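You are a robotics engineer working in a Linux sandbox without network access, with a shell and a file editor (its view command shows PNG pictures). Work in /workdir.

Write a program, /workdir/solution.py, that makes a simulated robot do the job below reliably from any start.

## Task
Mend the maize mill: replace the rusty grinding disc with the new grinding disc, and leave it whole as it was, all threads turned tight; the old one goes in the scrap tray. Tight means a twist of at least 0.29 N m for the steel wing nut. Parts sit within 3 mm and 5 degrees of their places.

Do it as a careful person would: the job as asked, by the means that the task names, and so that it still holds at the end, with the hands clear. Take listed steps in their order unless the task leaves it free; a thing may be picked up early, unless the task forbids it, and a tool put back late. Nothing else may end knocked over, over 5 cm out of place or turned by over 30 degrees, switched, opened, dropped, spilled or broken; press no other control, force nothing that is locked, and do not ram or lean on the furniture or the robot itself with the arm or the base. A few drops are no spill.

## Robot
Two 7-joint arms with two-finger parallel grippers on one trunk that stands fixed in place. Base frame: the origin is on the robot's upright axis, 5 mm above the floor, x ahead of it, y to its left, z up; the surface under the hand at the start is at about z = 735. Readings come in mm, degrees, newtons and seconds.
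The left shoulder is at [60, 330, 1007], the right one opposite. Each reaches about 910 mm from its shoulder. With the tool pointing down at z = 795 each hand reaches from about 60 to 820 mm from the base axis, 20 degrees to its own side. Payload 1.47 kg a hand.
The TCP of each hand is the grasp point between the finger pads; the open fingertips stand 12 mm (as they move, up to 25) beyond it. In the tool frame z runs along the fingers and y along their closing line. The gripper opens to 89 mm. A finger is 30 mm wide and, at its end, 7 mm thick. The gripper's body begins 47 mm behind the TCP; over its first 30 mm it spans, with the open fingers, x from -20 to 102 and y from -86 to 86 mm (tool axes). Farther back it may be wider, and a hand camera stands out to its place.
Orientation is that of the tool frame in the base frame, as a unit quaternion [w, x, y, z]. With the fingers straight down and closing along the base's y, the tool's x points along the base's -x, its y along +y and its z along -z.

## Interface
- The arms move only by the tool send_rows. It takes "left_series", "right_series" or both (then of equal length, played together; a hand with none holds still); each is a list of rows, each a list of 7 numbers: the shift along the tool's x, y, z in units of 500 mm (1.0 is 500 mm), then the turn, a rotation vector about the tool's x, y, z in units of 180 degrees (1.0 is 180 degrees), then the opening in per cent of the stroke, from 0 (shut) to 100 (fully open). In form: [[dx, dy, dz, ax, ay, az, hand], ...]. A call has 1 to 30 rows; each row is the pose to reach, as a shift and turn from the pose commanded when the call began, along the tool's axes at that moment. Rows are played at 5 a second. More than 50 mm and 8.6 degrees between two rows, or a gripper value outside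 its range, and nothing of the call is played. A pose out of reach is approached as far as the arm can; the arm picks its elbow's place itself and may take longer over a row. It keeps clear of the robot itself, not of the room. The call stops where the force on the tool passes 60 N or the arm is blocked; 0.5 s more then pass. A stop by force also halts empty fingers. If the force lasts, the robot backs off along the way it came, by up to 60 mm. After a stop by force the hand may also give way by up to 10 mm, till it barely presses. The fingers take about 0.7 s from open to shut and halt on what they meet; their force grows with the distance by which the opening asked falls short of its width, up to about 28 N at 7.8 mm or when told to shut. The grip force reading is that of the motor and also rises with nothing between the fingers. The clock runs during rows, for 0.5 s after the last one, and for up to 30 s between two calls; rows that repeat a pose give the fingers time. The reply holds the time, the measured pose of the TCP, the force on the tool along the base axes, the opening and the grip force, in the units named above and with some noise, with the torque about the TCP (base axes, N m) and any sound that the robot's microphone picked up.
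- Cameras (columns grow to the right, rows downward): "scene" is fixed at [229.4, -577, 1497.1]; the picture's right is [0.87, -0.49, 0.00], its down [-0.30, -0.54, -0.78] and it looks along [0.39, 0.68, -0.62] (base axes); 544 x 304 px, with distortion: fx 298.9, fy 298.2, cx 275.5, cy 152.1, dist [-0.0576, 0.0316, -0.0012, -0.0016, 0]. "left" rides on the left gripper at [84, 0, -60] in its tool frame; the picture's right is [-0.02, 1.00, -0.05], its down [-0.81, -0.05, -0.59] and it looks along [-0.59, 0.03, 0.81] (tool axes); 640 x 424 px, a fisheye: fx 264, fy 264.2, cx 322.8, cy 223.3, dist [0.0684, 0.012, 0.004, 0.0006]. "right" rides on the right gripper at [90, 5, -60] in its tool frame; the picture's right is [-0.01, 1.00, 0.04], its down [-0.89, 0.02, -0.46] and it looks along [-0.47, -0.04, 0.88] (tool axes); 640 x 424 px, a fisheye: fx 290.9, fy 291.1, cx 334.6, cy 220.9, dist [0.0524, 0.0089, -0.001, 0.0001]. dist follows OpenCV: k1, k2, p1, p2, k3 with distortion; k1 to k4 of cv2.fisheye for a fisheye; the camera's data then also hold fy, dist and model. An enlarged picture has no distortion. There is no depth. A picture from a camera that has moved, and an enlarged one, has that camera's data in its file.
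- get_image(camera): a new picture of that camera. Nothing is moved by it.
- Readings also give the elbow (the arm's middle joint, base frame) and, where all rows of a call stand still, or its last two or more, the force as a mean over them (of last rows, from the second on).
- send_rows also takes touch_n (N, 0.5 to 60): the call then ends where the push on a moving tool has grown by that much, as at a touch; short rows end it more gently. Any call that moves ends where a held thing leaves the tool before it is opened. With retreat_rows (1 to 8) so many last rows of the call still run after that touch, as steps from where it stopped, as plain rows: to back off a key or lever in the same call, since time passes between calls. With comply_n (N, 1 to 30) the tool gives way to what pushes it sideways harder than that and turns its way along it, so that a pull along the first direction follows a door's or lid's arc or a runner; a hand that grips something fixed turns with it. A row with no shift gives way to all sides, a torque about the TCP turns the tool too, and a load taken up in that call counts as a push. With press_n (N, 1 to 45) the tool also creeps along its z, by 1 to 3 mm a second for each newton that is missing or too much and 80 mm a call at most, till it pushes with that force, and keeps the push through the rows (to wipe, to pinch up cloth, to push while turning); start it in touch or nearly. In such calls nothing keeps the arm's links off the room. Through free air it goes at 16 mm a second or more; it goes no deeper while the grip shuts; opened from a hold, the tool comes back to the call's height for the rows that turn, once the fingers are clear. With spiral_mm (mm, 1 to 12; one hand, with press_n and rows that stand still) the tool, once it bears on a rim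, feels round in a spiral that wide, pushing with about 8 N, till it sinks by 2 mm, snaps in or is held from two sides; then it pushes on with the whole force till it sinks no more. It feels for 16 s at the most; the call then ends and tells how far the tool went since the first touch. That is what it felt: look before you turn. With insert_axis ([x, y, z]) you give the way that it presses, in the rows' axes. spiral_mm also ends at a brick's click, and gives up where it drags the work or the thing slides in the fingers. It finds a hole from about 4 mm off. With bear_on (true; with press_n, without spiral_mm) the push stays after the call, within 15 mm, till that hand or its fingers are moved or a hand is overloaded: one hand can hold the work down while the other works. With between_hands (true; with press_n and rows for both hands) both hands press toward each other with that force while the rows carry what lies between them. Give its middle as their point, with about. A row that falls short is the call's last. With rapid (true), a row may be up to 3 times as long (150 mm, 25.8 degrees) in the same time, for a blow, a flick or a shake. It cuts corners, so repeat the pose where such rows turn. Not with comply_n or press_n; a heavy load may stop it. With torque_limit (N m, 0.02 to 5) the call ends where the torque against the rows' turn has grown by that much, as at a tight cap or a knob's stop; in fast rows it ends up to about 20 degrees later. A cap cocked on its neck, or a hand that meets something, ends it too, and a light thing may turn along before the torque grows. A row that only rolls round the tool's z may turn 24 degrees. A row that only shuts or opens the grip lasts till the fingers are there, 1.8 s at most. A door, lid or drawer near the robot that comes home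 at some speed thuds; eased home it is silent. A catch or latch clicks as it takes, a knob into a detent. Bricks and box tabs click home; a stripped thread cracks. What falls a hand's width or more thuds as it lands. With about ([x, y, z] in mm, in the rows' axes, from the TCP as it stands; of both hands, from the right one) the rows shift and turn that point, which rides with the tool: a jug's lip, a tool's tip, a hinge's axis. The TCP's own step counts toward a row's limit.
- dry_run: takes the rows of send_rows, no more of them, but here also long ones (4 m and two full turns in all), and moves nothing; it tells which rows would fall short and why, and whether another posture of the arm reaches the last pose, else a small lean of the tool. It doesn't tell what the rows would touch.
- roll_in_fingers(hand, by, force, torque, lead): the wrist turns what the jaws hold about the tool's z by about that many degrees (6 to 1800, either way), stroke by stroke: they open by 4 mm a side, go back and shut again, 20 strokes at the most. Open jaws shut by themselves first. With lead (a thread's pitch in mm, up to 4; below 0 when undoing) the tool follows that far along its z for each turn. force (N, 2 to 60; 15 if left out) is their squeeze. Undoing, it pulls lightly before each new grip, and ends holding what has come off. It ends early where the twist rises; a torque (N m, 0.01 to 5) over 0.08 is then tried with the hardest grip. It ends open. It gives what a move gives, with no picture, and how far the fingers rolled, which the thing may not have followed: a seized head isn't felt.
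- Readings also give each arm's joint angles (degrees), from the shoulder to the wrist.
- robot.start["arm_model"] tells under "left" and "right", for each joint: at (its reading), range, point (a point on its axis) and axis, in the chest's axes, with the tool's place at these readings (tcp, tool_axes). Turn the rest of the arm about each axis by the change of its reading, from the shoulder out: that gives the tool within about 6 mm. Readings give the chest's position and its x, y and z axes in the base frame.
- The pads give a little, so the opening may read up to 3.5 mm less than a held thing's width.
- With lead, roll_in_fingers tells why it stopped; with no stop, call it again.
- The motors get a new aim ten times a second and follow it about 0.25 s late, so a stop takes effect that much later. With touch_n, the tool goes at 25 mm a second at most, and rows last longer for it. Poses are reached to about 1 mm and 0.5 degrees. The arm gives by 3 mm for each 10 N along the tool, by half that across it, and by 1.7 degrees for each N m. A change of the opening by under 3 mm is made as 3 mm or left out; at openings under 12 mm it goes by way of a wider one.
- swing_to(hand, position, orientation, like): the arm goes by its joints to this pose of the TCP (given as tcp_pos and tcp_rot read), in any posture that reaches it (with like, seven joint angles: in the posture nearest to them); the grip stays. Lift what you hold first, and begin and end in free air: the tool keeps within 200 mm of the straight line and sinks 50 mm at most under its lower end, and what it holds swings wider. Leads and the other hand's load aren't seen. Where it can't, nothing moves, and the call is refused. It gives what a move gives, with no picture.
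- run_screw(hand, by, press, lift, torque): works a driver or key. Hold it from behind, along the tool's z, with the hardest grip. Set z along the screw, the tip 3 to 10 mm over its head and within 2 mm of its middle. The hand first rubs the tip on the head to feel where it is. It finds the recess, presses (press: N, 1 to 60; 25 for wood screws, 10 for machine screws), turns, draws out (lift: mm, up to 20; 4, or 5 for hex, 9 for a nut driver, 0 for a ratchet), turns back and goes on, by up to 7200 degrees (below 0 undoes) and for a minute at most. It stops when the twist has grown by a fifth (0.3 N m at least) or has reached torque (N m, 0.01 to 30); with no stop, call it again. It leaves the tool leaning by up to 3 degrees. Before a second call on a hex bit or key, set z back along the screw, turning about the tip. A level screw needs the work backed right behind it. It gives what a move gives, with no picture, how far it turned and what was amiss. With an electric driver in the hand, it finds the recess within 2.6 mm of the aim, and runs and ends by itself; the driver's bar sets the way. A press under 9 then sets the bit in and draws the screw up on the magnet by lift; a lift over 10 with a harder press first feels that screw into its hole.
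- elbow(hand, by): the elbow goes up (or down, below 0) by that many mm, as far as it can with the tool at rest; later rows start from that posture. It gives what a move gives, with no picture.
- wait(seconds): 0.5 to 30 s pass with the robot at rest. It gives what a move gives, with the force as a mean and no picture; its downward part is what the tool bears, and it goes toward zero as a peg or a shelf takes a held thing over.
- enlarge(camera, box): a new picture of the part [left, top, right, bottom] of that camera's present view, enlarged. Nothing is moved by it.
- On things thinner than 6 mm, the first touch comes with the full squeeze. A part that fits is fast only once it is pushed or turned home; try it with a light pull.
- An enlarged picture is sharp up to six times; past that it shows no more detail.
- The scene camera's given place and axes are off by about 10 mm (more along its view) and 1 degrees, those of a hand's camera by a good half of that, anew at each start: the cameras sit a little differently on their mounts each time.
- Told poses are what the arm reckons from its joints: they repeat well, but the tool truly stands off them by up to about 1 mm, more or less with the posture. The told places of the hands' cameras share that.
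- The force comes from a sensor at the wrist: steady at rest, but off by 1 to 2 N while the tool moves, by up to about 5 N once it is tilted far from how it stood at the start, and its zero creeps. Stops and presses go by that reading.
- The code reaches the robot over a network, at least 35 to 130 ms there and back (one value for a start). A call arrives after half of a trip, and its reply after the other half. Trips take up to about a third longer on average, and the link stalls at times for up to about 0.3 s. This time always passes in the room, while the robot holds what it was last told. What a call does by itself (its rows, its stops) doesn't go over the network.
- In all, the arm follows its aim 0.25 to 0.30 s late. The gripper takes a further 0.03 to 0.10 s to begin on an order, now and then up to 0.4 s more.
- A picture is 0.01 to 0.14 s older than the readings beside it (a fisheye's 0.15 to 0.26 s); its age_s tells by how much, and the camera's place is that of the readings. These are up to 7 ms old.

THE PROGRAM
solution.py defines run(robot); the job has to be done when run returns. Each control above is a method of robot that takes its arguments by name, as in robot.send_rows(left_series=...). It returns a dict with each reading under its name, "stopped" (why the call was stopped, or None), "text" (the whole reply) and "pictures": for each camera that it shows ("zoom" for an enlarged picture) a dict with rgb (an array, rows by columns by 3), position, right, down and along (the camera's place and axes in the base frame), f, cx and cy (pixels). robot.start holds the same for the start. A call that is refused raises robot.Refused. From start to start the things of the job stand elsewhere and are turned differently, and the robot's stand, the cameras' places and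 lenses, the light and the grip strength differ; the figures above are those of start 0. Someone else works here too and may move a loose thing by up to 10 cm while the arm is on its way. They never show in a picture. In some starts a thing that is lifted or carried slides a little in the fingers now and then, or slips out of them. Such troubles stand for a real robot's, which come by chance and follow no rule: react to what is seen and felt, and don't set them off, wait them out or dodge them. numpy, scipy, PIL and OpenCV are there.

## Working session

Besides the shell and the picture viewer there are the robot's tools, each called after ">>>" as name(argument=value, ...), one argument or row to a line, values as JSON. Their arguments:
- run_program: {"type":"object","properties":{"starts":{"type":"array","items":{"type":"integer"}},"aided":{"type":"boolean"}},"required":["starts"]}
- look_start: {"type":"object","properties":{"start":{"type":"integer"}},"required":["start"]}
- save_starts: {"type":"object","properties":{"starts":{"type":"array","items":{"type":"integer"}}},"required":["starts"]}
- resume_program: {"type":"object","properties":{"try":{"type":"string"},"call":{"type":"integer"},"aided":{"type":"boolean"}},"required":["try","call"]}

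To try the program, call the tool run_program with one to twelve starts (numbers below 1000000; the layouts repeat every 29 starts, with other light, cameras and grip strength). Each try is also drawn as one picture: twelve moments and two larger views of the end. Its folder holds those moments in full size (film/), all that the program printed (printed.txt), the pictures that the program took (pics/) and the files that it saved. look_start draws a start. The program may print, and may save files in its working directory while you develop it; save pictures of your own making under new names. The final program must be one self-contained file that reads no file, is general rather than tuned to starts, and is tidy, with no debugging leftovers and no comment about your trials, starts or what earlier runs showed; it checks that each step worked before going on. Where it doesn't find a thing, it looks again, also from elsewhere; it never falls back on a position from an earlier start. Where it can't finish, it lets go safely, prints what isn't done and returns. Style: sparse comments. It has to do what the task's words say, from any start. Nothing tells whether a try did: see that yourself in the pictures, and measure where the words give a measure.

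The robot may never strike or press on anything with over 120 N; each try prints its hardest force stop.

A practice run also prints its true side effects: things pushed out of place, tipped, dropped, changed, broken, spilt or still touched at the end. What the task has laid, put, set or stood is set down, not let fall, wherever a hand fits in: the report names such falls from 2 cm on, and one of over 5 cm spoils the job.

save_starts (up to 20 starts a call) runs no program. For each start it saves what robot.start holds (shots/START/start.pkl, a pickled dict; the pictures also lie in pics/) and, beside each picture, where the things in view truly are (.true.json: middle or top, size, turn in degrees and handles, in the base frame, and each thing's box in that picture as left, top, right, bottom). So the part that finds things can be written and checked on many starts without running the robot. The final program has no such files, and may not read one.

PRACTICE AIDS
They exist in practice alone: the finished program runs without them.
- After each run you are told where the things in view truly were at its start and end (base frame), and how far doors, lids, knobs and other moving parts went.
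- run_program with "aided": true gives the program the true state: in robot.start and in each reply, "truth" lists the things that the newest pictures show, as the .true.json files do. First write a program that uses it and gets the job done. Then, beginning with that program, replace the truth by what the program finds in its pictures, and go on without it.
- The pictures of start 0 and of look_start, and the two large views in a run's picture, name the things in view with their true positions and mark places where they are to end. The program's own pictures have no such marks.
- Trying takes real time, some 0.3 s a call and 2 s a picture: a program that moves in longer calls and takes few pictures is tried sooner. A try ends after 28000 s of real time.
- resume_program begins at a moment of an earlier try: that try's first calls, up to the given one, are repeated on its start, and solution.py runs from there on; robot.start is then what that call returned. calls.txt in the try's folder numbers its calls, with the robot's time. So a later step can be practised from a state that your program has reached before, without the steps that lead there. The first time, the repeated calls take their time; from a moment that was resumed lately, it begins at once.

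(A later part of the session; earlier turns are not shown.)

```bash
cd /workdir && cat src/e_table.py src/f_hand.py
```

```text
# ---------------------------------------------------------------- the table and what stands on it

CORNER, EXTENT = vec(200, -660), vec(800, 1440)
CELL, TALLEST, TABLE_GUESS = 4., 304, 738.


def level_grid(cell, z):
    x, y = np.meshgrid(*(c + np.arange(0, e, cell) for c, e in zip(CORNER, EXTENT)), indexing='ij')
    return np.stack([x, y, np.full(x.shape, z)], -1)


def table_pixels(view, table):
    """Mask of the pixels that show bare table: its usual colour, and free of edges."""
    spots = view.project(level_grid(16, table)[5:40, 12:70].reshape(-1, 3))
    spots = spots[view.inside(spots)]
    if len(spots) < 20:
        return np.zeros(view.rgb.shape[:2], np.float32)
    smooth = cv2.GaussianBlur(view.rgb.astype(np.float32), (0, 0), 1) + 5
    shares = smooth / smooth.sum(2, keepdims=True)
    colours = sample(shares, spots)
    usual = np.median(colours, 0)
    for radius in (.1, .05, .03):
        weights = np.exp(-np.sum((colours - usual) ** 2, 1) / radius ** 2) + 1e-12
        usual = weights @ colours / weights.sum()
    off = np.linalg.norm(shares - usual, axis=2)
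    slope = np.linalg.norm(np.gradient(np.log(smooth + 35), axis=(0, 1)), axis=(0, 3))
    labels, n = ndimage.label(ndimage.binary_opening((off < .07) & (slope < .04), iterations=2))
    index = np.arange(1, n + 1)
    good = (ndimage.mean(off, labels, index) < .035) & (np.bincount(labels.ravel())[1:] > 150)
    return np.r_[False, good][labels].astype(np.float32)


def peaks(values, cell, apart, count):
    """Table positions of the highest local maxima of a map."""
    values, found = values.copy(), []
    for _ in range(count):
        i, j = np.unravel_index(values.argmax(), values.shape)
        if values[i, j] <= 0:
            break
        found.append(CORNER + cell * vec(i, j))
        cv2.circle(values, (int(j), int(i)), int(apart / cell), 0, -1)
    return found


def spot_response(image, inner, outer):
    """Mean within the inner radius less the mean in a ring around it (in cells)."""
    n = int(outer[1]) + 1
    r = np.hypot(*np.mgrid[-n:n + 1, -n:n + 1])
    core, ring = r <= inner, (r >= outer[0]) & (r <= outer[1])
    return cv2.filter2D(image.astype(np.float32), -1, core / core.sum() - ring / ring.sum())


def find_tray(views, table, sizes):
    """The red square that the views agree on, or None."""
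    grid = level_grid(3, table + 20)
    red, other = np.zeros((2,) + grid.shape[:2], np.float32)
    for view in views:
        image = np.log(cv2.GaussianBlur(view.rgb.astype(np.float32), (0, 0), .8) + 12)
        pixels = view.project(grid)
        seen = view.inside(pixels) & (np.linalg.norm(grid - view.camera.p, axis=2) < 2 * (view.camera.p[2] - table))
        for item in [*view.carried, *view.fingers()]:
            seen[seen] = ~item.hides(view.camera.p, grid[seen], -3)
        redness = sample(image[..., 0] - image[..., 1], pixels)
        is_red = redness > np.median(redness[seen & (grid[..., 0] > 250)]) + .3
        red += seen & is_red
        other += seen & ~is_red
    evidence = np.sign(red - 2 * other)
    best = None
    for size in sizes:
        n = int(size / 3)
        cells = np.dstack([*np.mgrid[-n:n + 1, -n:n + 1], np.zeros((2 * n + 1,) * 2)]) * 3
        for yaw in range(0, 90, 5):
            r = np.abs(cells @ rot_z(yaw)).max(2) - size / 2
            inside, ring = np.clip(.5 - r / 3, 0, 1), (r > 1.5) & (r < 15)
            response = cv2.filter2D(evidence, -1, inside / inside.sum() - ring / ring.sum()) * (grid[..., 0] > 300) / 2
            at = np.unravel_index(response.argmax(), response.shape)
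            if best is None or response[at] > best.score:
                best = Item(TRAY, upright(grid[at] - 20 * UP, yaw), size / TRAY_SIZE)
                best.score = float(response[at])
    return best if best.score > .55 else None


class TableMap:
    """What may be occupied above the table: all that no view shows against bare table."""

    def __init__(self, views, table):
        self.table, self.views = table, views
        self.masks = [table_pixels(view, table) for view in views]

    def heights(self):
        grid = level_grid(CELL, self.table)
        footprint = ndimage.binary_opening(self.occupied(level_grid(CELL / 2, self.table + 4)), iterations=2)
        in_front = np.logical_and.accumulate(footprint[::2, ::2] | (grid[..., 0] < 250)) & (grid[..., 0] < 380)
        below = footprint[::2, ::2] & ~ndimage.binary_dilation(in_front, iterations=2)
        overhang = ndimage.binary_dilation(below, iterations=5)
        heights = in_front.astype(np.float32)
        for z in range(4, TALLEST, 8):
            below[below] = self.occupied(grid[below] + z * UP)
            heights[below] = z + 4
            below = ndimage.binary_dilation(below) & overhang
        return heights

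    def occupied(self, points):
        result = np.ones(points.shape[:-1], bool)
        for view, mask in zip(self.views, self.masks):
            if result.any():
                pixels = view.project(points[result])
                result[result] = ~(view.inside(pixels) & (sample(mask, pixels) > .5))
        return result

    def spots(self, height, inner, outer, count=4):
        """Places where something of about this size stands free at this height."""
        response = spot_response(self.occupied(level_grid(2, self.table + height)), inner / 2, vec(*outer) / 2)
        return peaks(response - .3, 2, 2 * inner + 10, count)


def paint(heights, corners, value, grow=0):
    """Set a height map to a value under these points."""
    outline = cv2.convexHull(np.round(16 * (corners[:, 1::-1] - CORNER[::-1]) / CELL).astype(np.int32))
    cv2.fillConvexPoly(heights, outline, float(value), shift=4)
    if grow:
        cv2.polylines(heights, [outline], True, float(value), int(2 * grow / CELL), shift=4)


class Relief:
    """Heights of all that stands on the table, grown by several margins."""
    WEIGHTS = {4: 6., 12: 1.5, 20: .4, 28: .15}

    def __init__(self, table, clutter, items):
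        self.table, self.grown = table, {}
        known = np.zeros_like(clutter)
        for corners in sorted((i.world(h) for i in items for h in i.shape.hulls), key=lambda c: c[:, 2].max()):
            paint(known, corners, corners[:, 2].max() - table)
        self.heights = np.maximum(clutter, known)
        for margin in self.WEIGHTS:
            n = int(margin / CELL)
            grown = cv2.dilate(self.heights, (np.hypot(*np.mgrid[-n:n + 1, -n:n + 1]) < n + .5).astype(np.uint8))
            self.grown[margin] = table + np.where(grown > 0, grown + min(margin, 20), 0)

    def depths(self, points, margin):
        """How far each point lies under the grown relief."""
        i, j = np.clip(np.round((points[:, :2] - CORNER) / CELL), 0, EXTENT / CELL - 1).astype(int).T
        return self.grown[margin][i, j] - points[:, 2]

    def crowding(self, points):
        return sum(w * np.clip(self.depths(points, m) / 10, 0, 2).sum() for m, w in self.WEIGHTS.items())

    def room(self, above=0):
        """Distance from each cell to the nearest thing higher than this."""
        return CELL * ndimage.distance_transform_edt(self.heights <= above)


# ---------------------------------------------------------------- parts and hands

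class Kind(NamedTuple):
    shape: Shape
    height: float
    symmetry: int  # 0 if round
    guide: float  # top of the stud or pin that it goes over
    grip: tuple  # standing: width, height of the fingertips, tool yaw against the part (None for any)
    fallen_grip: tuple  # closing along its x: width, place on its axis
    rests: tuple  # its directions that may point down on a level top


WING_NUT = Kind(NUT, 19.6, 180, STUD_TOP, (41.6, 7., 90), (41.6, 13.), ((0, 0, -1), (0, .985, .175), (0, 0, 1)))
CROSS_BAR = Kind(BRIDGE, 56.3, 180, STUD_TOP, (5.7, 42., 0), (31.2, 49.), ((0, 0, -1), (0, 1, 0)))
THRUST_CUP = Kind(CUP, 18.4, 0, PIN_TOP, (23.9, 4.2, None), (23.9, 9.), ((0, 0, -1), (0, 1, 0), (0, 0, 1)))
GRINDING_DISC = Kind(DISC, 22., 90, PIN_TOP, (34., 11.5, None), None, ((0, 0, -1), (0, 0, 1)))


def grip_pose(middle, floor, width, yaw, pitch):
    """Tool pose with the pads at the middle and the lowest corner of the fingertips at the floor's height."""
    R, tip = tool_rotation(yaw) @ rot([0, pitch, 0]), tip_reach(width)
    low = -np.sign(R[2, 0])
    contact = R @ (low * min(abs(pitch) / 2.7, 11), 0, tip - 5)
    return Pose(middle - contact, R).at_height(floor - (R @ (low * 15, 0, tip))[2])


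def tipping(down):
    """The least turn that makes this direction point down."""
    axis = np.cross(down, -UP) + (1e-6, 0, 0)
    return rot(unit(axis) * np.degrees(np.arccos(np.clip(-unit(down)[2], -1, 1))))


class Part(Item):
    """place is one of 'mill', 'hand', 'table' and 'lost'."""

    def __init__(self, name, kind, mill, seat):
        super().__init__(kind.shape, Pose(mill.world(seat), mill.pose.R), mill.scale)
        self.name, self.kind, self.seat, self.place = name, kind, self.pose, 'mill'
        self.guide_top = mill.world(kind.guide * UP)[2]
        self.radius = np.linalg.norm(kind.shape.points[:, :2], axis=1).max() * self.scale

    @property
    def fallen(self):
        return self.pose.tilt > 45

    @property
    def width(self):
        return (self.kind.fallen_grip if self.fallen else self.kind.grip)[0] * self.scale

    def grip_yaws(self):
        across = 90 if self.fallen else self.kind.grip[2]
        return np.arange(0, 360, 15) if across is None else self.pose.yaw + across + vec(0, 180)

    def grip(self, yaw, pitch):
        yaw = min(self.grip_yaws(), key=lambda a: abs(wrap(a - yaw)))
        middle = self.world((self.kind.fallen_grip if self.fallen else self.kind.grip)[1] * UP)
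        return grip_pose(middle, self.corners()[:, 2].min() + 2 if self.fallen else middle[2], self.width, yaw, pitch)

    def laid(self, R, spot):
        """Its pose with this rotation when its middle is over the spot and it just touches it."""
        turned = self.guess(Pose(R=R))
        return Pose(spot - turned.world(self.kind.height / 2 * UP), R).at_height(spot[2] - turned.corners()[:, 2].min())

    def settled(self, pose, floor):
        """Where it comes to rest when let go at this pose."""
        downs = [pose.R @ (vec(*down) * (1, side, 1)) for down in self.kind.rests for side in (1, -1)]
        middle = pose(self.scale * self.kind.height / 2 * UP)
        return self.laid(tipping(min(downs, key=lambda d: d[2])) @ pose.R, vec(*middle[:2], floor))

    def turned(self, pose):
        """The pose at all yaws that look different."""
        period = 360 if 45 < pose.tilt < 135 else self.kind.symmetry or 1
        middle = Pose(pose(self.scale * self.kind.height / 2 * UP))
        step = 10 if self.kind is CROSS_BAR else 18
        return [middle * Pose(R=rot_z(wrap(a, period))) * middle.inv() * pose for a in range(0, period, step)]

    def seats(self):
        step = {CROSS_BAR: 360, GRINDING_DISC: 90}.get(self.kind, 30)
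        return [self.seat * Pose(R=rot_z(a)) for a in range(0, 360, step)]


class Hand(Arm):
    """An arm with its camera. in_hand is the held part's pose in the tool frame."""

    def __init__(self, robot, side):
        super().__init__(robot, side)
        self.mount = np.zeros(6)
        self.first = View(robot.start['pictures'][side], self.pose, self.width, self.mount)
        self.held = self.in_hand = None

    def view(self, picture):
        view = View(picture, None, self.width, self.mount)
        view.tool = view.told * self.first.told.inv() * self.first.tool
        if self.held:
            view.carried = [self.held.guess(view.tool * self.in_hand)]
        return view

    def look(self):
        return self.view(self.robot.get_image(camera=self.side)['pictures'][self.side])

    def zoom(self, points, margin):
        points = (np.reshape(points, (-1, 1, 3)) + margin * np.r_[np.eye(3), -np.eye(3)]).reshape(-1, 3)
        at = self.first.project((self.first.tool * self.pose.inv())(points))
        half = np.clip(np.ptp(at, axis=0).max() / 2, 53, 190)
        middle = np.clip((at.min(0) + at.max(0)) / 2, half, self.first.size - half)
        box = [int(v) for v in np.r_[middle - half, middle + half]]
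        return self.view(self.robot.enlarge(camera=self.side, box=box)['pictures']['zoom'])

    def finger_views(self):
        views = []
        for opening in (10, 45, STROKE):
            self.move(opening, hold=1)
            views.append(self.zoom(self.pose([(0, side * self.width / 2, 5) for side in (-1, 1)]), 28))
        return views

    def body(self, pose, opening):
        """Points on the underside of the arm and what it holds."""
        points = [pose(hand_outline(round(opening))), self.forearm(pose)]
        if self.held:
            points.append((pose * self.in_hand)(self.held.shape.points[::3] * self.held.scale))
        return np.vstack(points)

    def effort(self, pose, opening, relief, slack=10):
        """How awkward it is to work at this pose; infinite where it can't be done."""
        turn = abs(self.wrist_turn(pose))
        if turn > 163 or min(self.slack(pose.raised(45)), self.slack(pose) - 4) < slack:
            return np.inf
        points = np.vstack([pose(hand_outline(round(opening))), self.forearm(pose)])
        if np.any(points[:, 2] < relief.table + np.where(np.linalg.norm(points - pose.p, axis=1) > 65, 10, .5)):
            return np.inf
        return relief.crowding(points) + turn / 50 + max(turn - 140, 0) / 2 + (180 - pose.tilt) ** 2 / 6

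    def check_hold(self):
        if self.held and (self.width < 2.5 or 'left the tool' in (self.stopped or '')):
            part, self.held = self.held, None
            part.pose, part.place = self.pose * self.in_hand, 'lost'
            raise Trouble(f'the {part.name} slipped out of the fingers')

    def inspect(self, around=()):
        """See how the held part lies in the fingers."""
        self.check_hold()
        part = self.held
        view = self.zoom(part.guess(self.pose * self.in_hand).corners(), 8)
        play = 4, .7, 3, 1.5, 6, 3 * bool(part.kind.symmetry)
        found = fit([part.guess(view.tool * self.in_hand, play, view.tool.R)], [view], (4, 2.5, 1.5, 1), around)
        if found.score < GOOD_FIT:
            pads = Pose([0, 0, tip_reach(self.width) - 5])
            slides = [pads * Pose([x, 0, z], rot([0, a, 0])) * pads.inv()
                      for x in (-5, 0, 5) for z in (0, 5) for a in (-24, -12, 0, 12, 24)]
            guesses = [part.guess(view.tool * slide * self.in_hand, play, view.tool.R) for slide in slides]
            found = max(found, best_fit(guesses, [view], (5, 3), around), key=lambda g: g.score)
        part.score = found.score
        if found.score > POOR_FIT:
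            self.in_hand = view.tool.inv() * found.pose
        part.pose = view.tool * self.in_hand
        return view
```

```bash
cd /workdir && cat src/g_bench.py src/h_nuts.py
```

```text
# ---------------------------------------------------------------- finding things and moving among them

class Bench:
    SURVEY_HEIGHT = 1130.

    def __init__(self, robot):
        self.left, self.right = Hand(robot, 'left'), Hand(robot, 'right')
        self.table, self.clutter = TABLE_GUESS, None
        self.mill, self.tray, self.parts = None, None, []

    def standing(self):
        return [item for item in (self.mill, self.tray) if item] + [p for p in self.parts if p.place in ('mill', 'table')]

    def relief(self, without=None):
        return Relief(self.table, self.clutter, [item for item in self.standing() if item is not without])

    def overview(self, hand, *stations):
        """Pictures from high up, at stations given as x, y and turn of the wrist."""
        views = []
        for x, y, turn in stations:
            goal = hand.over([x, y, self.SURVEY_HEIGHT], turn)
            if self.clutter is None:
                hand.move(goal, hold=1)
            else:
                self.travel(hand, goal, STROKE)
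            views.append(hand.look())
        return views

    def rest_pose(self, hand):
        return hand.over([380, 420 * hand.sign, self.SURVEY_HEIGHT], 0)

    def find_mill(self, views):
        spots = TableMap(views, self.table).spots(105, 42, (62, 72), 7)
        guesses = [Item(WHOLE_MILL, upright([*p, self.table], 0), 1., (15, 15, 8, 0, 0, 8, .05)) for p in spots]
        found = max((fit([g], views, (16, 10, 6, 4)) for g in guesses), key=lambda g: g.score, default=None)
        return found if found and found.score > .3 else None

    def survey(self):
        """Calibrate the cameras, map the table and measure the mill; gives the wide pictures."""
        left, right = self.left, self.right
        views = [right.first, *self.overview(right, (560, -230, 140))]
        calibrate_on_fingers(views + right.finger_views())
        views += self.overview(right, (560, -260, -100))
        right.move(self.rest_pose(right))
        own = [left.first, *self.overview(left, (560, 380, -150))]
        fingers = left.finger_views()
        own += self.overview(left, (580, 330, 90), (540, 120, 25))
        calibrate_on_fingers(own[:3] + fingers)
        mill = self.find_mill(views + own)
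        if mill is None:
            own += self.overview(left, (560, 0, -60), (500, 200, -130), (620, 220, 130))
            mill = self.find_mill(views + own)
        if mill is None:
            raise Trouble('the mill was not found')
        self.mill, self.table = mill, mill.pose.p[2]
        self.clutter = TableMap(views + own, self.table).heights()
        self.feel_table(left)
        close = []
        for turn in (-140, -55, 30, 120):
            self.travel(left, left.over(mill.world(MILL_TOP * UP) + 55 * UP, turn), STROKE)
            close.append(left.zoom(mill.corners(), 5))
            own.append(left.look())
        mill.pose, mill.play[2] = mill.pose.at_height(self.table), .15
        fit([mill], close + own + fingers, (8, 5, 3, 2, 1.5, 1), calibrate=True)
        if mill.score < .35:
            raise Trouble('the mill could not be measured')
        fit([mill.guess(play=(1, 1, 1))], views, (6, 4, 3), calibrate=True)
        self.mill = Item(MILL, mill.pose, mill.scale)
        return views + own

    def feel_table(self, hand):
        spot = self.free_spots(25)[0]
        touch = hand.over(spot + tip_reach(20) * UP, 0)
        self.travel(hand, touch.raised(20), 20)
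        if hand.move(touch.raised(-14), step=2, touch_n=4):
            raise Trouble('the table was not felt')
        self.table = hand.pose.p[2] - tip_reach(hand.width)
        hand.move(touch.raised(40))

    def map_clutter(self, table_map):
        """Heights of all that has no model of its own."""
        self.clutter = table_map.heights()
        for item in self.standing():
            if item is not self.mill and item.pose.p[2] < self.table + 20:
                paint(self.clutter, item.corners(), 0, 10)
        limit = np.full_like(self.clutter, TALLEST)
        paint(limit, self.mill.corners(), 96 * self.mill.scale, 28)
        self.clutter = np.minimum(self.clutter, limit)

    def free_spots(self, radius, hands=None, count=1):
        """Bare places in easy reach, the best first."""
        relief, grid = self.relief(), level_grid(CELL, self.table)
        merit = 1000 + 6 * np.minimum(relief.room() - radius, 50) + 2 * np.minimum(relief.room(62), 150)
        merit -= .3 * np.linalg.norm(grid - self.mill.pose.p, axis=2)
        for hand in hands or [self.left]:
            distance = np.linalg.norm((grid - hand.shoulder)[..., :2], axis=2)
            merit -= 4 * np.maximum(np.abs(distance - 490) - 130, 0)
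        return [vec(*p, self.table) for p in peaks(merit * (relief.room() > radius + 10), CELL, 40, count)]

    def travel(self, hand, goal, opening=None):
        """Up, across above everything on the way, and down; by feel where things are near."""
        relief = self.relief()
        widest = max(hand.width, opening or 0)
        step = 30 if hand.held else 45

        def lift(poses, margin):
            return max(0, *(relief.depths(hand.body(hand.leaned(p), widest), margin).max() for p in poses))

        def run(*stations):
            legs = zip((hand.aim,) + stations, stations)
            path = [hand.leaned(p) for a, b in legs for p in hand.between(a, b, step)]
            done = hand.move(*path, *([opening] if opening else []), hold=1)
            hand.check_hold()
            return done

        for _ in range(3):
            cruise = max(hand.aim.p[2], goal.p[2])
            for _ in range(2):
                cruise += lift([p.at_height(cruise) for p in hand.between(hand.aim, goal, 14, 8)], 20)
            if run(hand.aim.at_height(cruise), goal.at_height(cruise)):
                hand.raise_elbow()
                clear = goal.at_height(min(goal.p[2] + lift([goal], 12), cruise))
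                if run(clear) and (clear.p[2] < goal.p[2] + .5 or hand.move(hand.leaned(goal), step=5, hold=1, touch_n=5)):
                    return
            hand.check_hold()
            hand.move(hand.aim.raised(15))
            hand.raise_elbow()
        raise Trouble(f'the {hand.side} hand could not get to its place')

    def observe(self, hand, part):
        """Look closely at a part that should be near its last place; False if it isn't."""
        mounted = part.place == 'mill'
        view = hand.zoom(part.corners(), 8 if mounted else 15)
        around = [item for item in self.standing() if item is not part]
        shift, tilt = .7 if mounted else 10, 5 * part.fallen
        play = shift, shift, 3 if mounted else 1, tilt, tilt, 20 * bool(part.kind.symmetry or part.fallen)
        poses = [part.pose] if mounted and part.kind is CROSS_BAR else part.turned(part.pose)
        found = best_fit([part.guess(p, play) for p in poses], [view], (5, 3) if mounted else (10, 6, 3), around)
        part.score = found.score
        if found.score > POOR_FIT:
            part.pose = found.pose
        return found.score > POOR_FIT

    def hover(self, hand, point, turns=range(-120, 121, 40)):
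        """Take the open hand above a point, as low as is safe."""
        relief, poses = self.relief(), []
        for turn in turns:
            pose = hand.over(point + 75 * UP, turn)
            poses.append(pose.raised(max(0, relief.depths(hand.body(hand.leaned(pose), STROKE), 20).max())))
        self.travel(hand, min(poses, key=lambda p: p.p[2] + abs(hand.wrist_turn(p)) / 20), STROKE)

    def views_of(self, hand, point, distance):
        stations = []
        for turn in (-120, 0, 120):
            out = point - rot_z(hand.middle_yaw(point) + turn) @ (distance, 0, 0) - hand.shoulder
            stations.append((*(hand.shoulder[:2] + unit(out[:2]) * np.clip(np.hypot(*out[:2]), 360, 600)), turn))
        return self.overview(hand, *stations)

    def strangers(self, views, near):
        """Places on the table where something stands that is not known, the nearest first."""
        grid = level_grid(CELL, self.table)
        seen = sum(view.inside(view.project(grid), 10) for view in views) >= 2
        unknown = TableMap(views, self.table).occupied(grid + 5 * UP) & seen & (self.relief().room() > 6)
        labels, n = ndimage.label(ndimage.binary_opening(unknown))
        spots = [grid[labels == k].mean(0) for k in range(1, n + 1) if np.sum(labels == k) < 1500]
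        return sorted(spots, key=lambda p: np.linalg.norm(p - near))[:6]

    def identify(self, hand, part, spot):
        """Look for the part, on any of its faces, at a spot on a level top."""
        self.hover(hand, spot + 20 * UP)
        view = hand.zoom(spot + 10 * UP, part.radius + 22)
        guesses = []
        for down in part.kind.rests:
            pose = part.laid(tipping(vec(*down)), spot)
            play = 12, 12, 1, 5 * down[1], 5 * down[1], 20 * bool(part.kind.symmetry or down[1])
            guesses += [part.guess(p, play) for p in part.turned(pose)]
        found = best_fit(guesses, [view], (12, 7, 4), self.standing())
        part.score = found.score
        if found.score > GOOD_FIT:
            part.pose, part.place = found.pose, 'table'
        return found.score > GOOD_FIT

    def on_guide(self, hand, part):
        """Look for the part anywhere along its pin or stud."""
        self.hover(hand, part.seat.at_height(part.guide_top).p + 10 * UP)
        poses = [p for z in np.arange(part.seat.p[2], part.guide_top + 1, 4.5) for p in
                 ([part.seat.at_height(z)] if part.kind is CROSS_BAR else part.turned(part.seat.at_height(z)))]
        view = hand.zoom([part.guess(p).corners() for p in (poses[0], poses[-1])], 8)
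        play = 1, 1, 3, 2, 2, 15 * bool(part.kind.symmetry)
        found = best_fit([part.guess(p, play) for p in poses], [view], (4, 3), self.standing())
        part.score = found.score
        if found.score > GOOD_FIT:
            part.pose, part.place = found.pose, 'mill'
        return found.score > GOOD_FIT

    def search(self, hand, part):
        part.place, last = 'lost', vec(*part.pose.p[:2], self.table)
        if np.hypot(*(last - part.seat.p)[:2]) < 50 and self.on_guide(hand, part):
            return
        views = []
        for distance in (60, 200):
            views += self.views_of(hand, last, distance)
            if any(self.identify(hand, part, spot) for spot in self.strangers(views, last)):
                return
        raise Trouble(f'the {part.name} was not found')

    def look_for_tray(self, hand):
        """Find the tray anew from above."""
        views = []
        for turn in (0, -110, 110):
            back = rot_z(hand.middle_yaw(self.tray.pose.p) + turn) @ (45, 0, 0)
            self.travel(hand, hand.over(self.tray.pose.p + back + 280 * UP, turn))
            views.append(hand.look())
            found = find_tray(views, self.table, [self.tray.scale * TRAY_SIZE])
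            if found:
                moved, self.tray = np.linalg.norm(found.pose.p - self.tray.pose.p), found
                if moved < 12:
                    return
        if not found:
            raise Trouble('the scrap tray was not found')


# ---------------------------------------------------------------- turning wing nuts

class Stroke:
    """A turn of a nut on its stud. It is held by the wing tips while it runs free, by the flats where it is tight."""

    def __init__(self, hand, nut, start, sweep, flats=False):
        self.hand, self.nut, self.sweep = hand, nut, sweep
        self.axis = Pose(nut.pose.p)
        self.width, tips = nut.scale * (vec(3.7, 12.6) if flats else vec(*nut.kind.grip[:2]))
        for self.lean in range(0, 20, 2):
            lean = rot_z(-sweep / 2) @ hand.outward(self.axis.p) * self.lean
            R = tool_rotation(hand.middle_yaw(self.axis.p) + start, lean)
            pads = tips + 5 + self.lean * (.12 if flats else .25)
            self.grip = Pose(pads * UP - R[:, 2] * (tip_reach(self.width) - 5), R)
            if hand.slack(self.at(0).at_height(nut.guide_top + 35)) > 8:
                break

    @classmethod
    def running(cls, hand, nut, way, window):
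        """The next stroke within the half turn of the wrist around this window."""
        at = wrap(way * (nut.pose.yaw + 90 - hand.middle_yaw(nut.pose.p) - window) + 15, 180) - 15
        stroke = cls(hand, nut, window + way * at, way * (90 - at))
        return cls(hand, nut, window + way * at, -way * at) if stroke.lean and at < -15 else stroke

    @classmethod
    def strong(cls, hand, nut, sweep, relief):
        starts = wrap(nut.pose.yaw - hand.middle_yaw(nut.pose.p) + vec(0, 180))
        strokes = [cls(hand, nut, a, sweep, True) for a in starts if max(abs(a), abs(a + sweep)) < 160]
        return min(strokes, key=lambda s: sum(hand.effort(s.at(a), 56, relief, -99) for a in (0, sweep / 2, sweep)))

    def at(self, angle):
        return self.axis * upright(PITCH * angle / 360 * UP, angle) * self.grip

    def swing_back(self):
        """Open and go round the nut to where this stroke begins."""
        hand, start = self.hand, self.at(0)
        level = [] if self.lean else [Pose(start.p, tool_rotation(split_rotation(hand.aim.R)[0]))]
        upright_now = hand.aim.tilt > 178
        return hand.move(self.nut.width + 14, *level, start, turn=22.5 if level and upright_now else 8, hold=1)

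    def shut(self):
        return abs(self.hand.jaws(0) - self.width) < 2.5

    def turn(self, speed, **options):
        """False if the turn was stopped or the grip gave way."""
        hand, nut = self.hand, self.nut
        speed = min(speed, 8) if self.lean else speed
        angles = np.linspace(0, self.sweep, int(np.ceil(abs(self.sweep) / speed - 1e-6)) + 1)[1:]
        done = hand.play([self.at(a) for a in [*angles, self.sweep]], **options)
        angle = self.sweep if done else self.angle()
        nut.pose = upright(self.axis.p + PITCH * angle / 360 * UP, nut.pose.yaw + angle)
        return done and abs(hand.width - self.width) < 2.5

    def angle(self):
        return self.sweep / 2 + wrap(heading((self.hand.pose.R @ self.grip.R.T)[:, 0]) - self.sweep / 2)

    def twist(self):
        """Torque on the tool about the stud."""
        hand = self.hand
        return hand.moment[2] + np.cross(hand.pose.p - self.axis.p, hand.force)[2] / 1000
```

```bash
cd /workdir && cat src/i_job.py; cat dev/log.py dev/build.sh dev/L
```

```text
# ---------------------------------------------------------------- the job

class Job(Bench):
    TIGHT = .45

    def find_everything(self):
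        views = self.survey()
        mill = self.mill
        self.nuts = [Part(name + ' wing nut', WING_NUT, mill, (x, 0, NUT_SEAT))
                     for name, x in (('near', -STUD_X), ('far', STUD_X))]
        self.bridge = Part('bridge', CROSS_BAR, mill, BRIDGE_SEAT * UP)
        self.cup = Part('brass cup', THRUST_CUP, mill, CUP_SEAT * UP)
        self.old, self.new = (Part(name + ' disc', GRINDING_DISC, mill, DISC_SEAT * UP) for name in ('rusty', 'new'))
        self.parts = [*self.nuts, self.bridge, self.cup, self.old, self.new]
        self.tray = find_tray(views, self.table, range(132, 170, 6))
        table_map = TableMap(views, self.table)
        guesses = [self.new.guess(upright([*p, self.table], 0), (10, 10)) for p in table_map.spots(4, 42, (52, 60))]
        self.new.pose = max((fit([g], views, (10, 6, 3)) for g in guesses), key=lambda g: g.score).pose
        self.new.place = 'table'
        self.map_clutter(table_map)

    # ---- picking up and setting down

    def choose_grip(self, hand, part, goals):
        """Yaw and pitch of the handiest grip that also lets the part be put at one of the goals."""
        relief, opening = self.relief(part), part.width + 18
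        best, least = None, np.inf
        for pitch in sorted(range(-49, 50, 7), key=abs):
            for yaw in part.grip_yaws():
                grip = part.grip(yaw, pitch)
                effort = hand.effort(grip, opening, relief)
                if effort < least:
                    effort += min(hand.effort(goal * part.pose.inv() * grip, opening, relief) for goal in goals)
                if effort < least:
                    best, least = (yaw, pitch), effort
        if best is None:
            raise Trouble(f'the {part.name} is out of reach')
        return best

    def choose_goal(self, hand, goals):
        relief = self.relief()
        efforts = [hand.effort(goal * hand.in_hand.inv(), hand.width + 14, relief, 3) for goal in goals]
        if min(efforts, default=np.inf) == np.inf:
            raise Trouble(f'the {hand.held.name} cannot be put in place as it is held')
        return goals[int(np.argmin(efforts))]

    def take(self, hand, part, goals):
        for _ in range(3):
            expected, (yaw, pitch) = part.pose, self.choose_grip(hand, part, goals)
            self.travel(hand, part.grip(yaw, pitch).raised(38), part.width + 18)
            if not self.observe(hand, part):
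                part.place = 'lost'
                raise Trouble(f'the {part.name} is not where it was')
            if np.linalg.norm(part.pose.p - expected.p) < 8 and abs(wrap(part.pose.yaw - expected.yaw)) < 10:
                break
        grip = part.grip(yaw, pitch)
        hand.settle(grip.raised(24), .8)
        if not hand.move(grip, step=5, hold=1, touch_n=5) and hand.pose.p[2] > grip.p[2] + 2:
            hand.move(grip.raised(38))
            raise Trouble(f'the fingers met something on their way to the {part.name}')
        if abs(hand.jaws(0) - part.width) > 3:
            hand.move(part.width + 18, grip.raised(38), step=15)
            raise Trouble(f'the fingers missed the {part.name}')
        self.lift(hand, part)

    def lift(self, hand, part):
        rise = part.guide_top + 10 - part.pose.p[2] if part.place == 'mill' else 25
        hand.held, hand.in_hand, part.place = part, hand.pose.inv() * part.pose, 'hand'
        hand.move(hand.aim.raised(rise), step=6, hold=1)
        hand.inspect(self.standing())

    def release(self, hand, pose, place):
        part, hand.held = hand.held, None
        part.pose, part.place = pose, place
        hand.move(hand.width + 14, hand.aim.raised(38), step=15, hold=1)
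        if not self.observe(hand, part):
            part.place = 'lost'
            raise Trouble(f'the {part.name} is not seen where it was put')

    def set_down(self, hand, goals, floor):
        part, goal = hand.held, self.choose_goal(hand, goals)
        self.travel(hand, goal.raised(40) * hand.in_hand.inv())
        hand.inspect(self.standing())
        hand.settle(goal.raised(38) * hand.in_hand.inv(), 1.5)

        def gap():
            return min(hand.body(hand.pose, hand.width)[:, 2].min(),
                       part.guess(hand.pose * hand.in_hand).corners()[:, 2].min()) - floor

        if hand.move(hand.aim.raised(6 - gap()), step=5, touch_n=4):
            hand.move(hand.aim.raised(-12), step=2, touch_n=4)
        hand.check_hold()
        if abs(gap()) > 4:
            paint(self.clutter, part.guess(goal).corners(), max(gap(), 1) * (floor == self.table))
            hand.move(hand.aim.raised(25), step=10)
            raise Trouble(f'the {part.name} did not come to rest where it should')
        self.release(hand, part.settled(hand.pose * hand.in_hand, floor), 'table')

    def parking(self, part, R=np.eye(3)):
        spots = self.free_spots(part.radius, [self.left, self.right] if part is self.old else None)
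        return [part.laid(rot_z(yaw) @ R, spot) for spot in spots for yaw in range(0, 360, 30)]

    def park(self, hand):
        part = hand.held
        goals = self.parking(part, part.settled(hand.pose * hand.in_hand, self.table).R)
        self.set_down(hand, [goal.raised(5) for goal in goals], self.table)

    def stand_up(self, hand, part):
        """Lay a fallen part where there is room, take it there from aslant and set it down a quarter turn on."""
        if not part.kind.fallen_grip:
            raise Trouble(f'the {part.name} lies upside down')
        relief = self.relief(part)

        def effort(place):
            return sum(hand.effort(grip_pose(place.p, self.table + 2, part.width, place.yaw + 180, pitch),
                                   part.width + 18, relief) for pitch in (-28, 0, 50))

        place = min((upright(spot, hand.bearing(spot) + a) for spot in self.free_spots(part.radius, count=25)
                     for a in (-30, 0, 30)), key=effort)
        level = rot_z(-part.pose.yaw) @ part.pose.R
        across = place.R @ rot_z(-90 if level[1, 2] > 0 else 90) @ level
        self.take(hand, part, [part.laid(across, place.p)])
        self.set_down(hand, [part.laid(across, place.p + 5 * UP)], self.table)
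        raised = [part.laid(rot(place.R @ (0, -78, 0)) @ across, place.p + 9 * UP)]
        self.take(hand, part, raised)
        self.set_down(hand, raised, self.table)

    def make_ready(self, hand, part):
        """See to it that the hand is empty and the part is found and upright."""
        if hand.held:
            self.park(hand)
        if part.place == 'lost':
            self.search(hand, part)
        for _ in range(3):
            if part.fallen:
                self.stand_up(hand, part)

    # ---- taking apart

    def remove(self, part):
        hand = self.left
        self.make_ready(hand, part)
        if part.place == 'mill':
            if part.kind is WING_NUT:
                self.unscrew(hand, part)
            else:
                self.take(hand, part, self.parking(part))
            self.park(hand)

    def in_tray(self, part):
        room = self.tray.scale * TRAY_SIZE / 2 - part.radius + 4
        return part.place == 'table' and np.abs(self.tray.pose.inv()(part.pose.p)[:2]).max() < room

    def scrap(self, part):
        hand = self.right
        self.travel(self.left, self.rest_pose(self.left))

        def goals():
            return [self.tray.pose * upright(TRAY_FLOOR * UP, a) for a in range(0, 360, 15)]

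        self.make_ready(hand, part)
        if not self.in_tray(part):
            self.take(hand, part, goals())
            self.look_for_tray(hand)
            self.set_down(hand, goals(), self.table + TRAY_FLOOR)
        self.look_for_tray(hand)
        if not self.in_tray(part):
            raise Trouble(f'the {part.name} is not in the scrap tray')
        self.travel(hand, self.rest_pose(hand))

    # ---- putting together

    def aim_over_seat(self, hand, goal):
        """Line the held part up above its seat, seeing it and the mill in the same pictures."""
        part = hand.held
        above = goal.at_height(part.guide_top + 6)
        hand.inspect(self.standing())
        hand.settle(above * hand.in_hand.inv(), 1)
        views = [hand.inspect(self.standing()), hand.look()]
        layers = [(p.shape, self.mill.local(p.seat.p)[2]) for p in self.parts if p.place == 'mill' and p not in self.nuts]
        mill = fit([Item(stack_shape(*layers), self.mill.pose, self.mill.scale, (1.5, 1.5, .7, 0, 0, .5))],
                   views, (3, 2, 1.2), [part])
        hand.settle(mill.pose * self.mill.pose.inv() * above * hand.in_hand.inv(), .3)

    def insert(self, hand, depth):
        """Lower the held part over its pin or studs till its foot is at this height."""
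        part = hand.held
        goal = self.choose_goal(hand, part.seats())
        self.travel(hand, goal.at_height(part.guide_top + 20) * hand.in_hand.inv())

        def missing():
            hand.check_hold()
            return (hand.pose * hand.in_hand).p[2] - depth

        for push in (10, 20, 35):
            self.aim_over_seat(hand, goal)
            for _ in range(3):
                hand.move(hand.aim.raised(-missing() - 4), step=3, touch_n=5)
                if missing() < 1.5:
                    return
                hand.move(hold=3, press_n=push, spiral_mm=3, insert_axis=[float(v) for v in -hand.aim.R[2]])
            hand.move(hand.aim.raised(part.guide_top + 15 - depth - missing()), step=6, hold=1)
        raise Trouble(f'the {part.name} did not go onto its seat')

    def seated(self, part):
        return part.place == 'mill' and np.linalg.norm(part.pose.p - part.seat.p) < 2.5

    def install(self, part):
        hand = self.left
        self.make_ready(hand, part)
        if not self.seated(part):
            self.take(hand, part, part.seats())
            self.insert(hand, part.seat.p[2])
            self.release(hand, part.seat, 'mill')
        if not self.seated(part):
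            raise Trouble(f'the {part.name} does not sit right')

    # ---- the wing nuts

    def reach_nut(self, hand, nut, plan):
        """See how the nut stands, plan a stroke for it and lower the open fingers around it."""
        turn = np.clip(hand.wrist_turn(hand.aim), -60, 60)
        self.travel(hand, hand.over(nut.pose.p + 70 * UP, turn), nut.width + 14)
        if not self.observe(hand, nut):
            nut.place = 'lost'
            raise Trouble(f'the {nut.name} is not seen on its stud')
        stroke = plan()
        self.travel(hand, stroke.at(0).raised(35))
        hand.settle(stroke.at(0).raised(18), .6)
        if not hand.move(stroke.at(0), step=5, hold=1, touch_n=5):
            hand.move(hand.aim.raised(30), step=15)
            raise Trouble(f'the fingers met something on their way to the {nut.name}')
        return stroke

    def leave_nut(self, hand, nut):
        hand.move(nut.width + 14, hand.aim.raised(30), step=15)

    def run_nut(self, hand, nut, way):
        """Strokes on the wing tips for as long as the nut runs free; yields after each."""
        relief = self.relief(nut)
        window = min((0, -60, 60), key=lambda middle: abs(middle) / 3 + sum(
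            relief.crowding(hand.body(hand.over(nut.pose.p + 30 * UP, middle + a), 56)) for a in range(-90, 91, 30)))
        stroke = self.reach_nut(hand, nut, lambda: Stroke.running(hand, nut, way, window))
        while stroke.shut() and stroke.turn(22.5, torque_limit=.14):
            yield
            stroke = Stroke.running(hand, nut, way, window)
            if not -2.5 < nut.pose.p[2] - nut.seat.p[2] < THREAD_LENGTH + 4 or not stroke.swing_back():
                break
        self.leave_nut(hand, nut)

    def unscrew(self, hand, nut):
        stroke = self.reach_nut(hand, nut, lambda: Stroke.strong(hand, nut, 60, self.relief(nut)))
        if stroke.shut():
            stroke.turn(5)
        self.leave_nut(hand, nut)
        for _ in self.run_nut(hand, nut, 1):
            if nut.pose.p[2] > nut.seat.p[2] + .75 * THREAD_LENGTH:
                rest = hand.aim
                hand.move(rest.raised(3), hold=3)
                if hand.force[2] > -2:
                    return self.lift(hand, nut)
                hand.move(rest)
        raise Trouble(f'the {nut.name} did not come off')

    def screw_on(self, nut):
        hand = self.left
        self.make_ready(hand, nut)
        if nut.place != 'mill':
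            self.take(hand, nut, nut.seats())
            self.insert(hand, nut.seat.p[2] + THREAD_LENGTH * nut.scale)
            held = hand.pose * hand.in_hand
            self.release(hand, upright(held.p, held.yaw), 'mill')
        for _ in self.run_nut(hand, nut, -1):
            pass
        self.tighten(nut)

    def tighten(self, nut):
        hand = self.left
        for _ in range(4):
            stroke = self.reach_nut(hand, nut, lambda: Stroke.strong(hand, nut, -70, self.relief(nut)))
            if nut.pose.p[2] > nut.seat.p[2] + 1.8:
                break
            hand.move(hold=3)
            zero, twist = stroke.twist(), 0
            if stroke.shut() and not stroke.turn(3, torque_limit=.22):
                for angle in np.arange(stroke.angle(), stroke.sweep - 10, -1.5):
                    hand.move(stroke.at(angle), hold=2)
                    twist = stroke.twist() - zero
                    if twist > self.TIGHT:
                        break
            self.leave_nut(hand, nut)
            if twist > self.TIGHT:
                return print(f'The {nut.name} is tight at {twist:.2f} N m.')
        self.leave_nut(hand, nut)
        raise Trouble(f'the {nut.name} did not get tight')

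    # ---- the whole

    def attempt(self, step, *args):
        for tries_left in reversed(range(6)):
            try:
                return step(*args)
            except Trouble as trouble:
                if not tries_left:
                    raise
                print(f'Trying again: {trouble}.')

    def mend(self):
        self.find_everything()
        for part in (*self.nuts, self.bridge, self.cup, self.old):
            self.attempt(self.remove, part)
        self.attempt(self.scrap, self.old)
        for part in (self.new, self.cup, self.bridge):
            self.attempt(self.install, part)
        for nut in self.nuts:
            self.attempt(self.screw_on, nut)
        self.attempt(self.tighten, self.nuts[0])
        self.travel(self.left, self.rest_pose(self.left))


def run(robot):
    Job(robot).mend()


# ---- development logging
import pickle, traceback, time, re
np.set_printoptions(suppress=True, precision=2, linewidth=250)
LOG = open('log.txt', 'w'); ST = dict(t=0., n=0, pic=0, depth=0, truth=None)
def log(*a): print('%6.1f %3d' % (ST['t'], ST['n']), ' ' * ST['depth'] + ' '.join(str(v) for v in a), file=LOG, flush=True)
def ps(p): return '%s y%.1f t%.1f' % (np.round(p.p, 1), p.yaw, p.tilt)
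class Spy:
    def __init__(s, r): s.r = r; s.start = r.start; s.Refused = r.Refused
    def __getattr__(s, k):
        f = getattr(s.r, k)
        def g(**kw):
            try: o = f(**kw)
            except Exception as e: log('REFUSED', k, e); raise
            ST['n'] += 1; ST['t'] = o.get('time_s', ST['t'])
            if o.get('truth'): ST['truth'] = o['truth']
            if k not in ('get_image', 'enlarge'):
                h = kw.get('hand') or ('left' if 'left_series' in kw else 'right')
                ex = [l for l in o['text'].split('\n') if not l.startswith(('left_', 'right_', 'chest', 'time', 'stops so'))]
                log('.', k[:4], h[0], len(kw.get(h + '_series', [])), {a: b for a, b in kw.items() if 'series' not in a and a not in ('hand', 'insert_axis')} or '', o[h + '_tcp_pos'], 'w', o[h + '_grip_width'], 'f', o[h + '_ft_force'], 'm', o[h + '_moment'], 'q', [int(q) for q in o[h + '_joint angles']], re.sub(r'\w+ joints allow[^]]*]', '', ' / '.join(ex))[:260])
            return o
        return g
def traced(cls, name, after=None):
    f = getattr(cls, name)
    def g(self, *a, **k):
        log('>', name, *[getattr(v, 'name', None) or getattr(v, 'side', None) or (np.round(v.p, 1) if isinstance(v, Pose) else round(v, 1) if isinstance(v, (int, float)) else '') for v in a]); ST['depth'] += 1
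        try: r = f(self, *a, **k)
        except Trouble as e: log('TROUBLE', e); raise
        finally: ST['depth'] -= 1
        if after: after(self, r, *a)
        return r
    setattr(cls, name, g)
def tru(part):
    key = {'near': 'nut', 'far': 'nut', 'brass': 'cup'}.get(part.name.split()[0], part.name.split()[0])
    c = [t for t in ST['truth'] or [] if key in t['name']]
    if not c: return ''
    t = min(c, key=lambda t: np.linalg.norm(t['centre'] - part.pose.p))
    return 'TRUE d %s y%s t%s' % (np.round(part.pose.p - [*t['centre'][:2], t['foot_top_z'][0]], 1), t['yaw'], t['tilt'])
_view = Hand.view
def view(self, picture):
    v = _view(self, picture); d = dict(picture); d['rgb'] = cv2.imencode('.jpg', v.rgb, [cv2.IMWRITE_JPEG_QUALITY, 95])[1]
    d.update(tool_p=v.tool.p, tool_R=v.tool.R, width=v.width, side=self.side, mount=self.mount.copy(), truth=ST['truth'], table=JOB[0].table,
             items=[(getattr(i, 'name', 'mill'), i.pose.p, i.pose.R, i.scale) for i in [JOB[0].mill, *JOB[0].parts] if i], held=self.held and self.held.name)
    pickle.dump(d, open('v%03d.pkl' % ST['pic'], 'wb')); log('pic', ST['pic']); ST['pic'] += 1
    return v
Hand.view = view
def seen(job, r, hand, part, *a): log('= seen', r, part.name, 'score %.2f' % part.score, ps(part.pose), tru(part))
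def held(hand, r, *a): p = hand.held; log('= held', p.name, 'score %.2f' % p.score, 'in_hand', hand.in_hand.p, 'axis', np.degrees(hand.in_hand.R[:2, 2]), 'yaw %.1f' % hand.in_hand.yaw, ps(p.pose), tru(p))
def found(job, r): log('= mill', ps(job.mill.pose), 's %.4f' % job.mill.scale, 'table %.1f' % job.table, 'mounts', job.left.mount, job.right.mount, 'tray', ps(job.tray.pose), 'new', ps(job.new.pose)); np.save('clutter.npy', job.clutter.astype(np.float16))
def inserted(job, r, hand, *a): p = hand.held; log('= inserted', p.name, 'off seat', (hand.pose * hand.in_hand).p - p.seat.p)
def aimed(job, r, hand, *a): p = hand.held; log('= aimed', p.name, 'off seat', (hand.pose * hand.in_hand).p - p.seat.p, ps(hand.pose * hand.in_hand))
traced(Hand, 'inspect', held)
for n, f in dict(observe=seen, search=seen, identify=seen, on_guide=seen, look_for_tray=lambda j, r, *a: log('= tray', ps(j.tray.pose), j.tray.score), find_everything=found, insert=inserted, aim_over_seat=aimed, choose_grip=lambda j, r, *a: log('= grip', r)).items(): traced(Job, n, f)
for n in 'travel take set_down remove scrap install unscrew screw_on tighten feel_table park stand_up reach_nut'.split(): traced(Job, n)
_tw = Stroke.twist
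def tw(self): t = _tw(self); log('twist %.3f angle %.1f w %.1f' % (t, self.angle(), self.hand.width)); return t
Stroke.twist = tw
_att = Job.attempt
def att(self, step, *a):
    r = self.left.robot; self.left.robot = self.right.robot = None
    st = dict(table=self.table, clutter=self.clutter, mill=(self.mill.pose.p, self.mill.pose.R, self.mill.scale), tray=(self.tray.pose.p, self.tray.pose.R, self.tray.scale),
              parts=[(p.pose.p, p.pose.R, p.place) for p in self.parts], mounts=(self.left.mount, self.right.mount), start={k: v for k, v in r.start.items()} if not ST.get('saved') else None); ST['saved'] = 1
    pickle.dump(st, open('state%03d.pkl' % ST['n'], 'wb')); self.left.robot = self.right.robot = r
    return _att(self, step, *a)
Job.attempt = att
JOB = []
_init = Job.__init__
def init(self, robot): JOB.append(self); _init(self, robot)
Job.__init__ = init
_run = run
def run(robot):
    try: _run(Spy(robot))
    except Exception: log(traceback.format_exc()); print(traceback.format_exc()[-300:])
    log('END')
#!/bin/bash
cd /workdir; cat src/[a-z]_*.py > solution.py
for f in "$@"; do cat dev/$f.py >> solution.py; done
python -m pyflakes solution.py 2>/dev/null || python -m py_compile solution.py; wc -l solution.py
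#!/bin/bash
# L run t0 t1 [width]
awk -v a=$2 -v b=$3 '$1>=a && $1<=b' /workdir/runs/$1/log.txt | grep -v ' pic ' | sed 's/  */ /g; s/, /,/g; s/\. send/./; s/the commanded pose.*//' | cut -c1-${4:-200}
```

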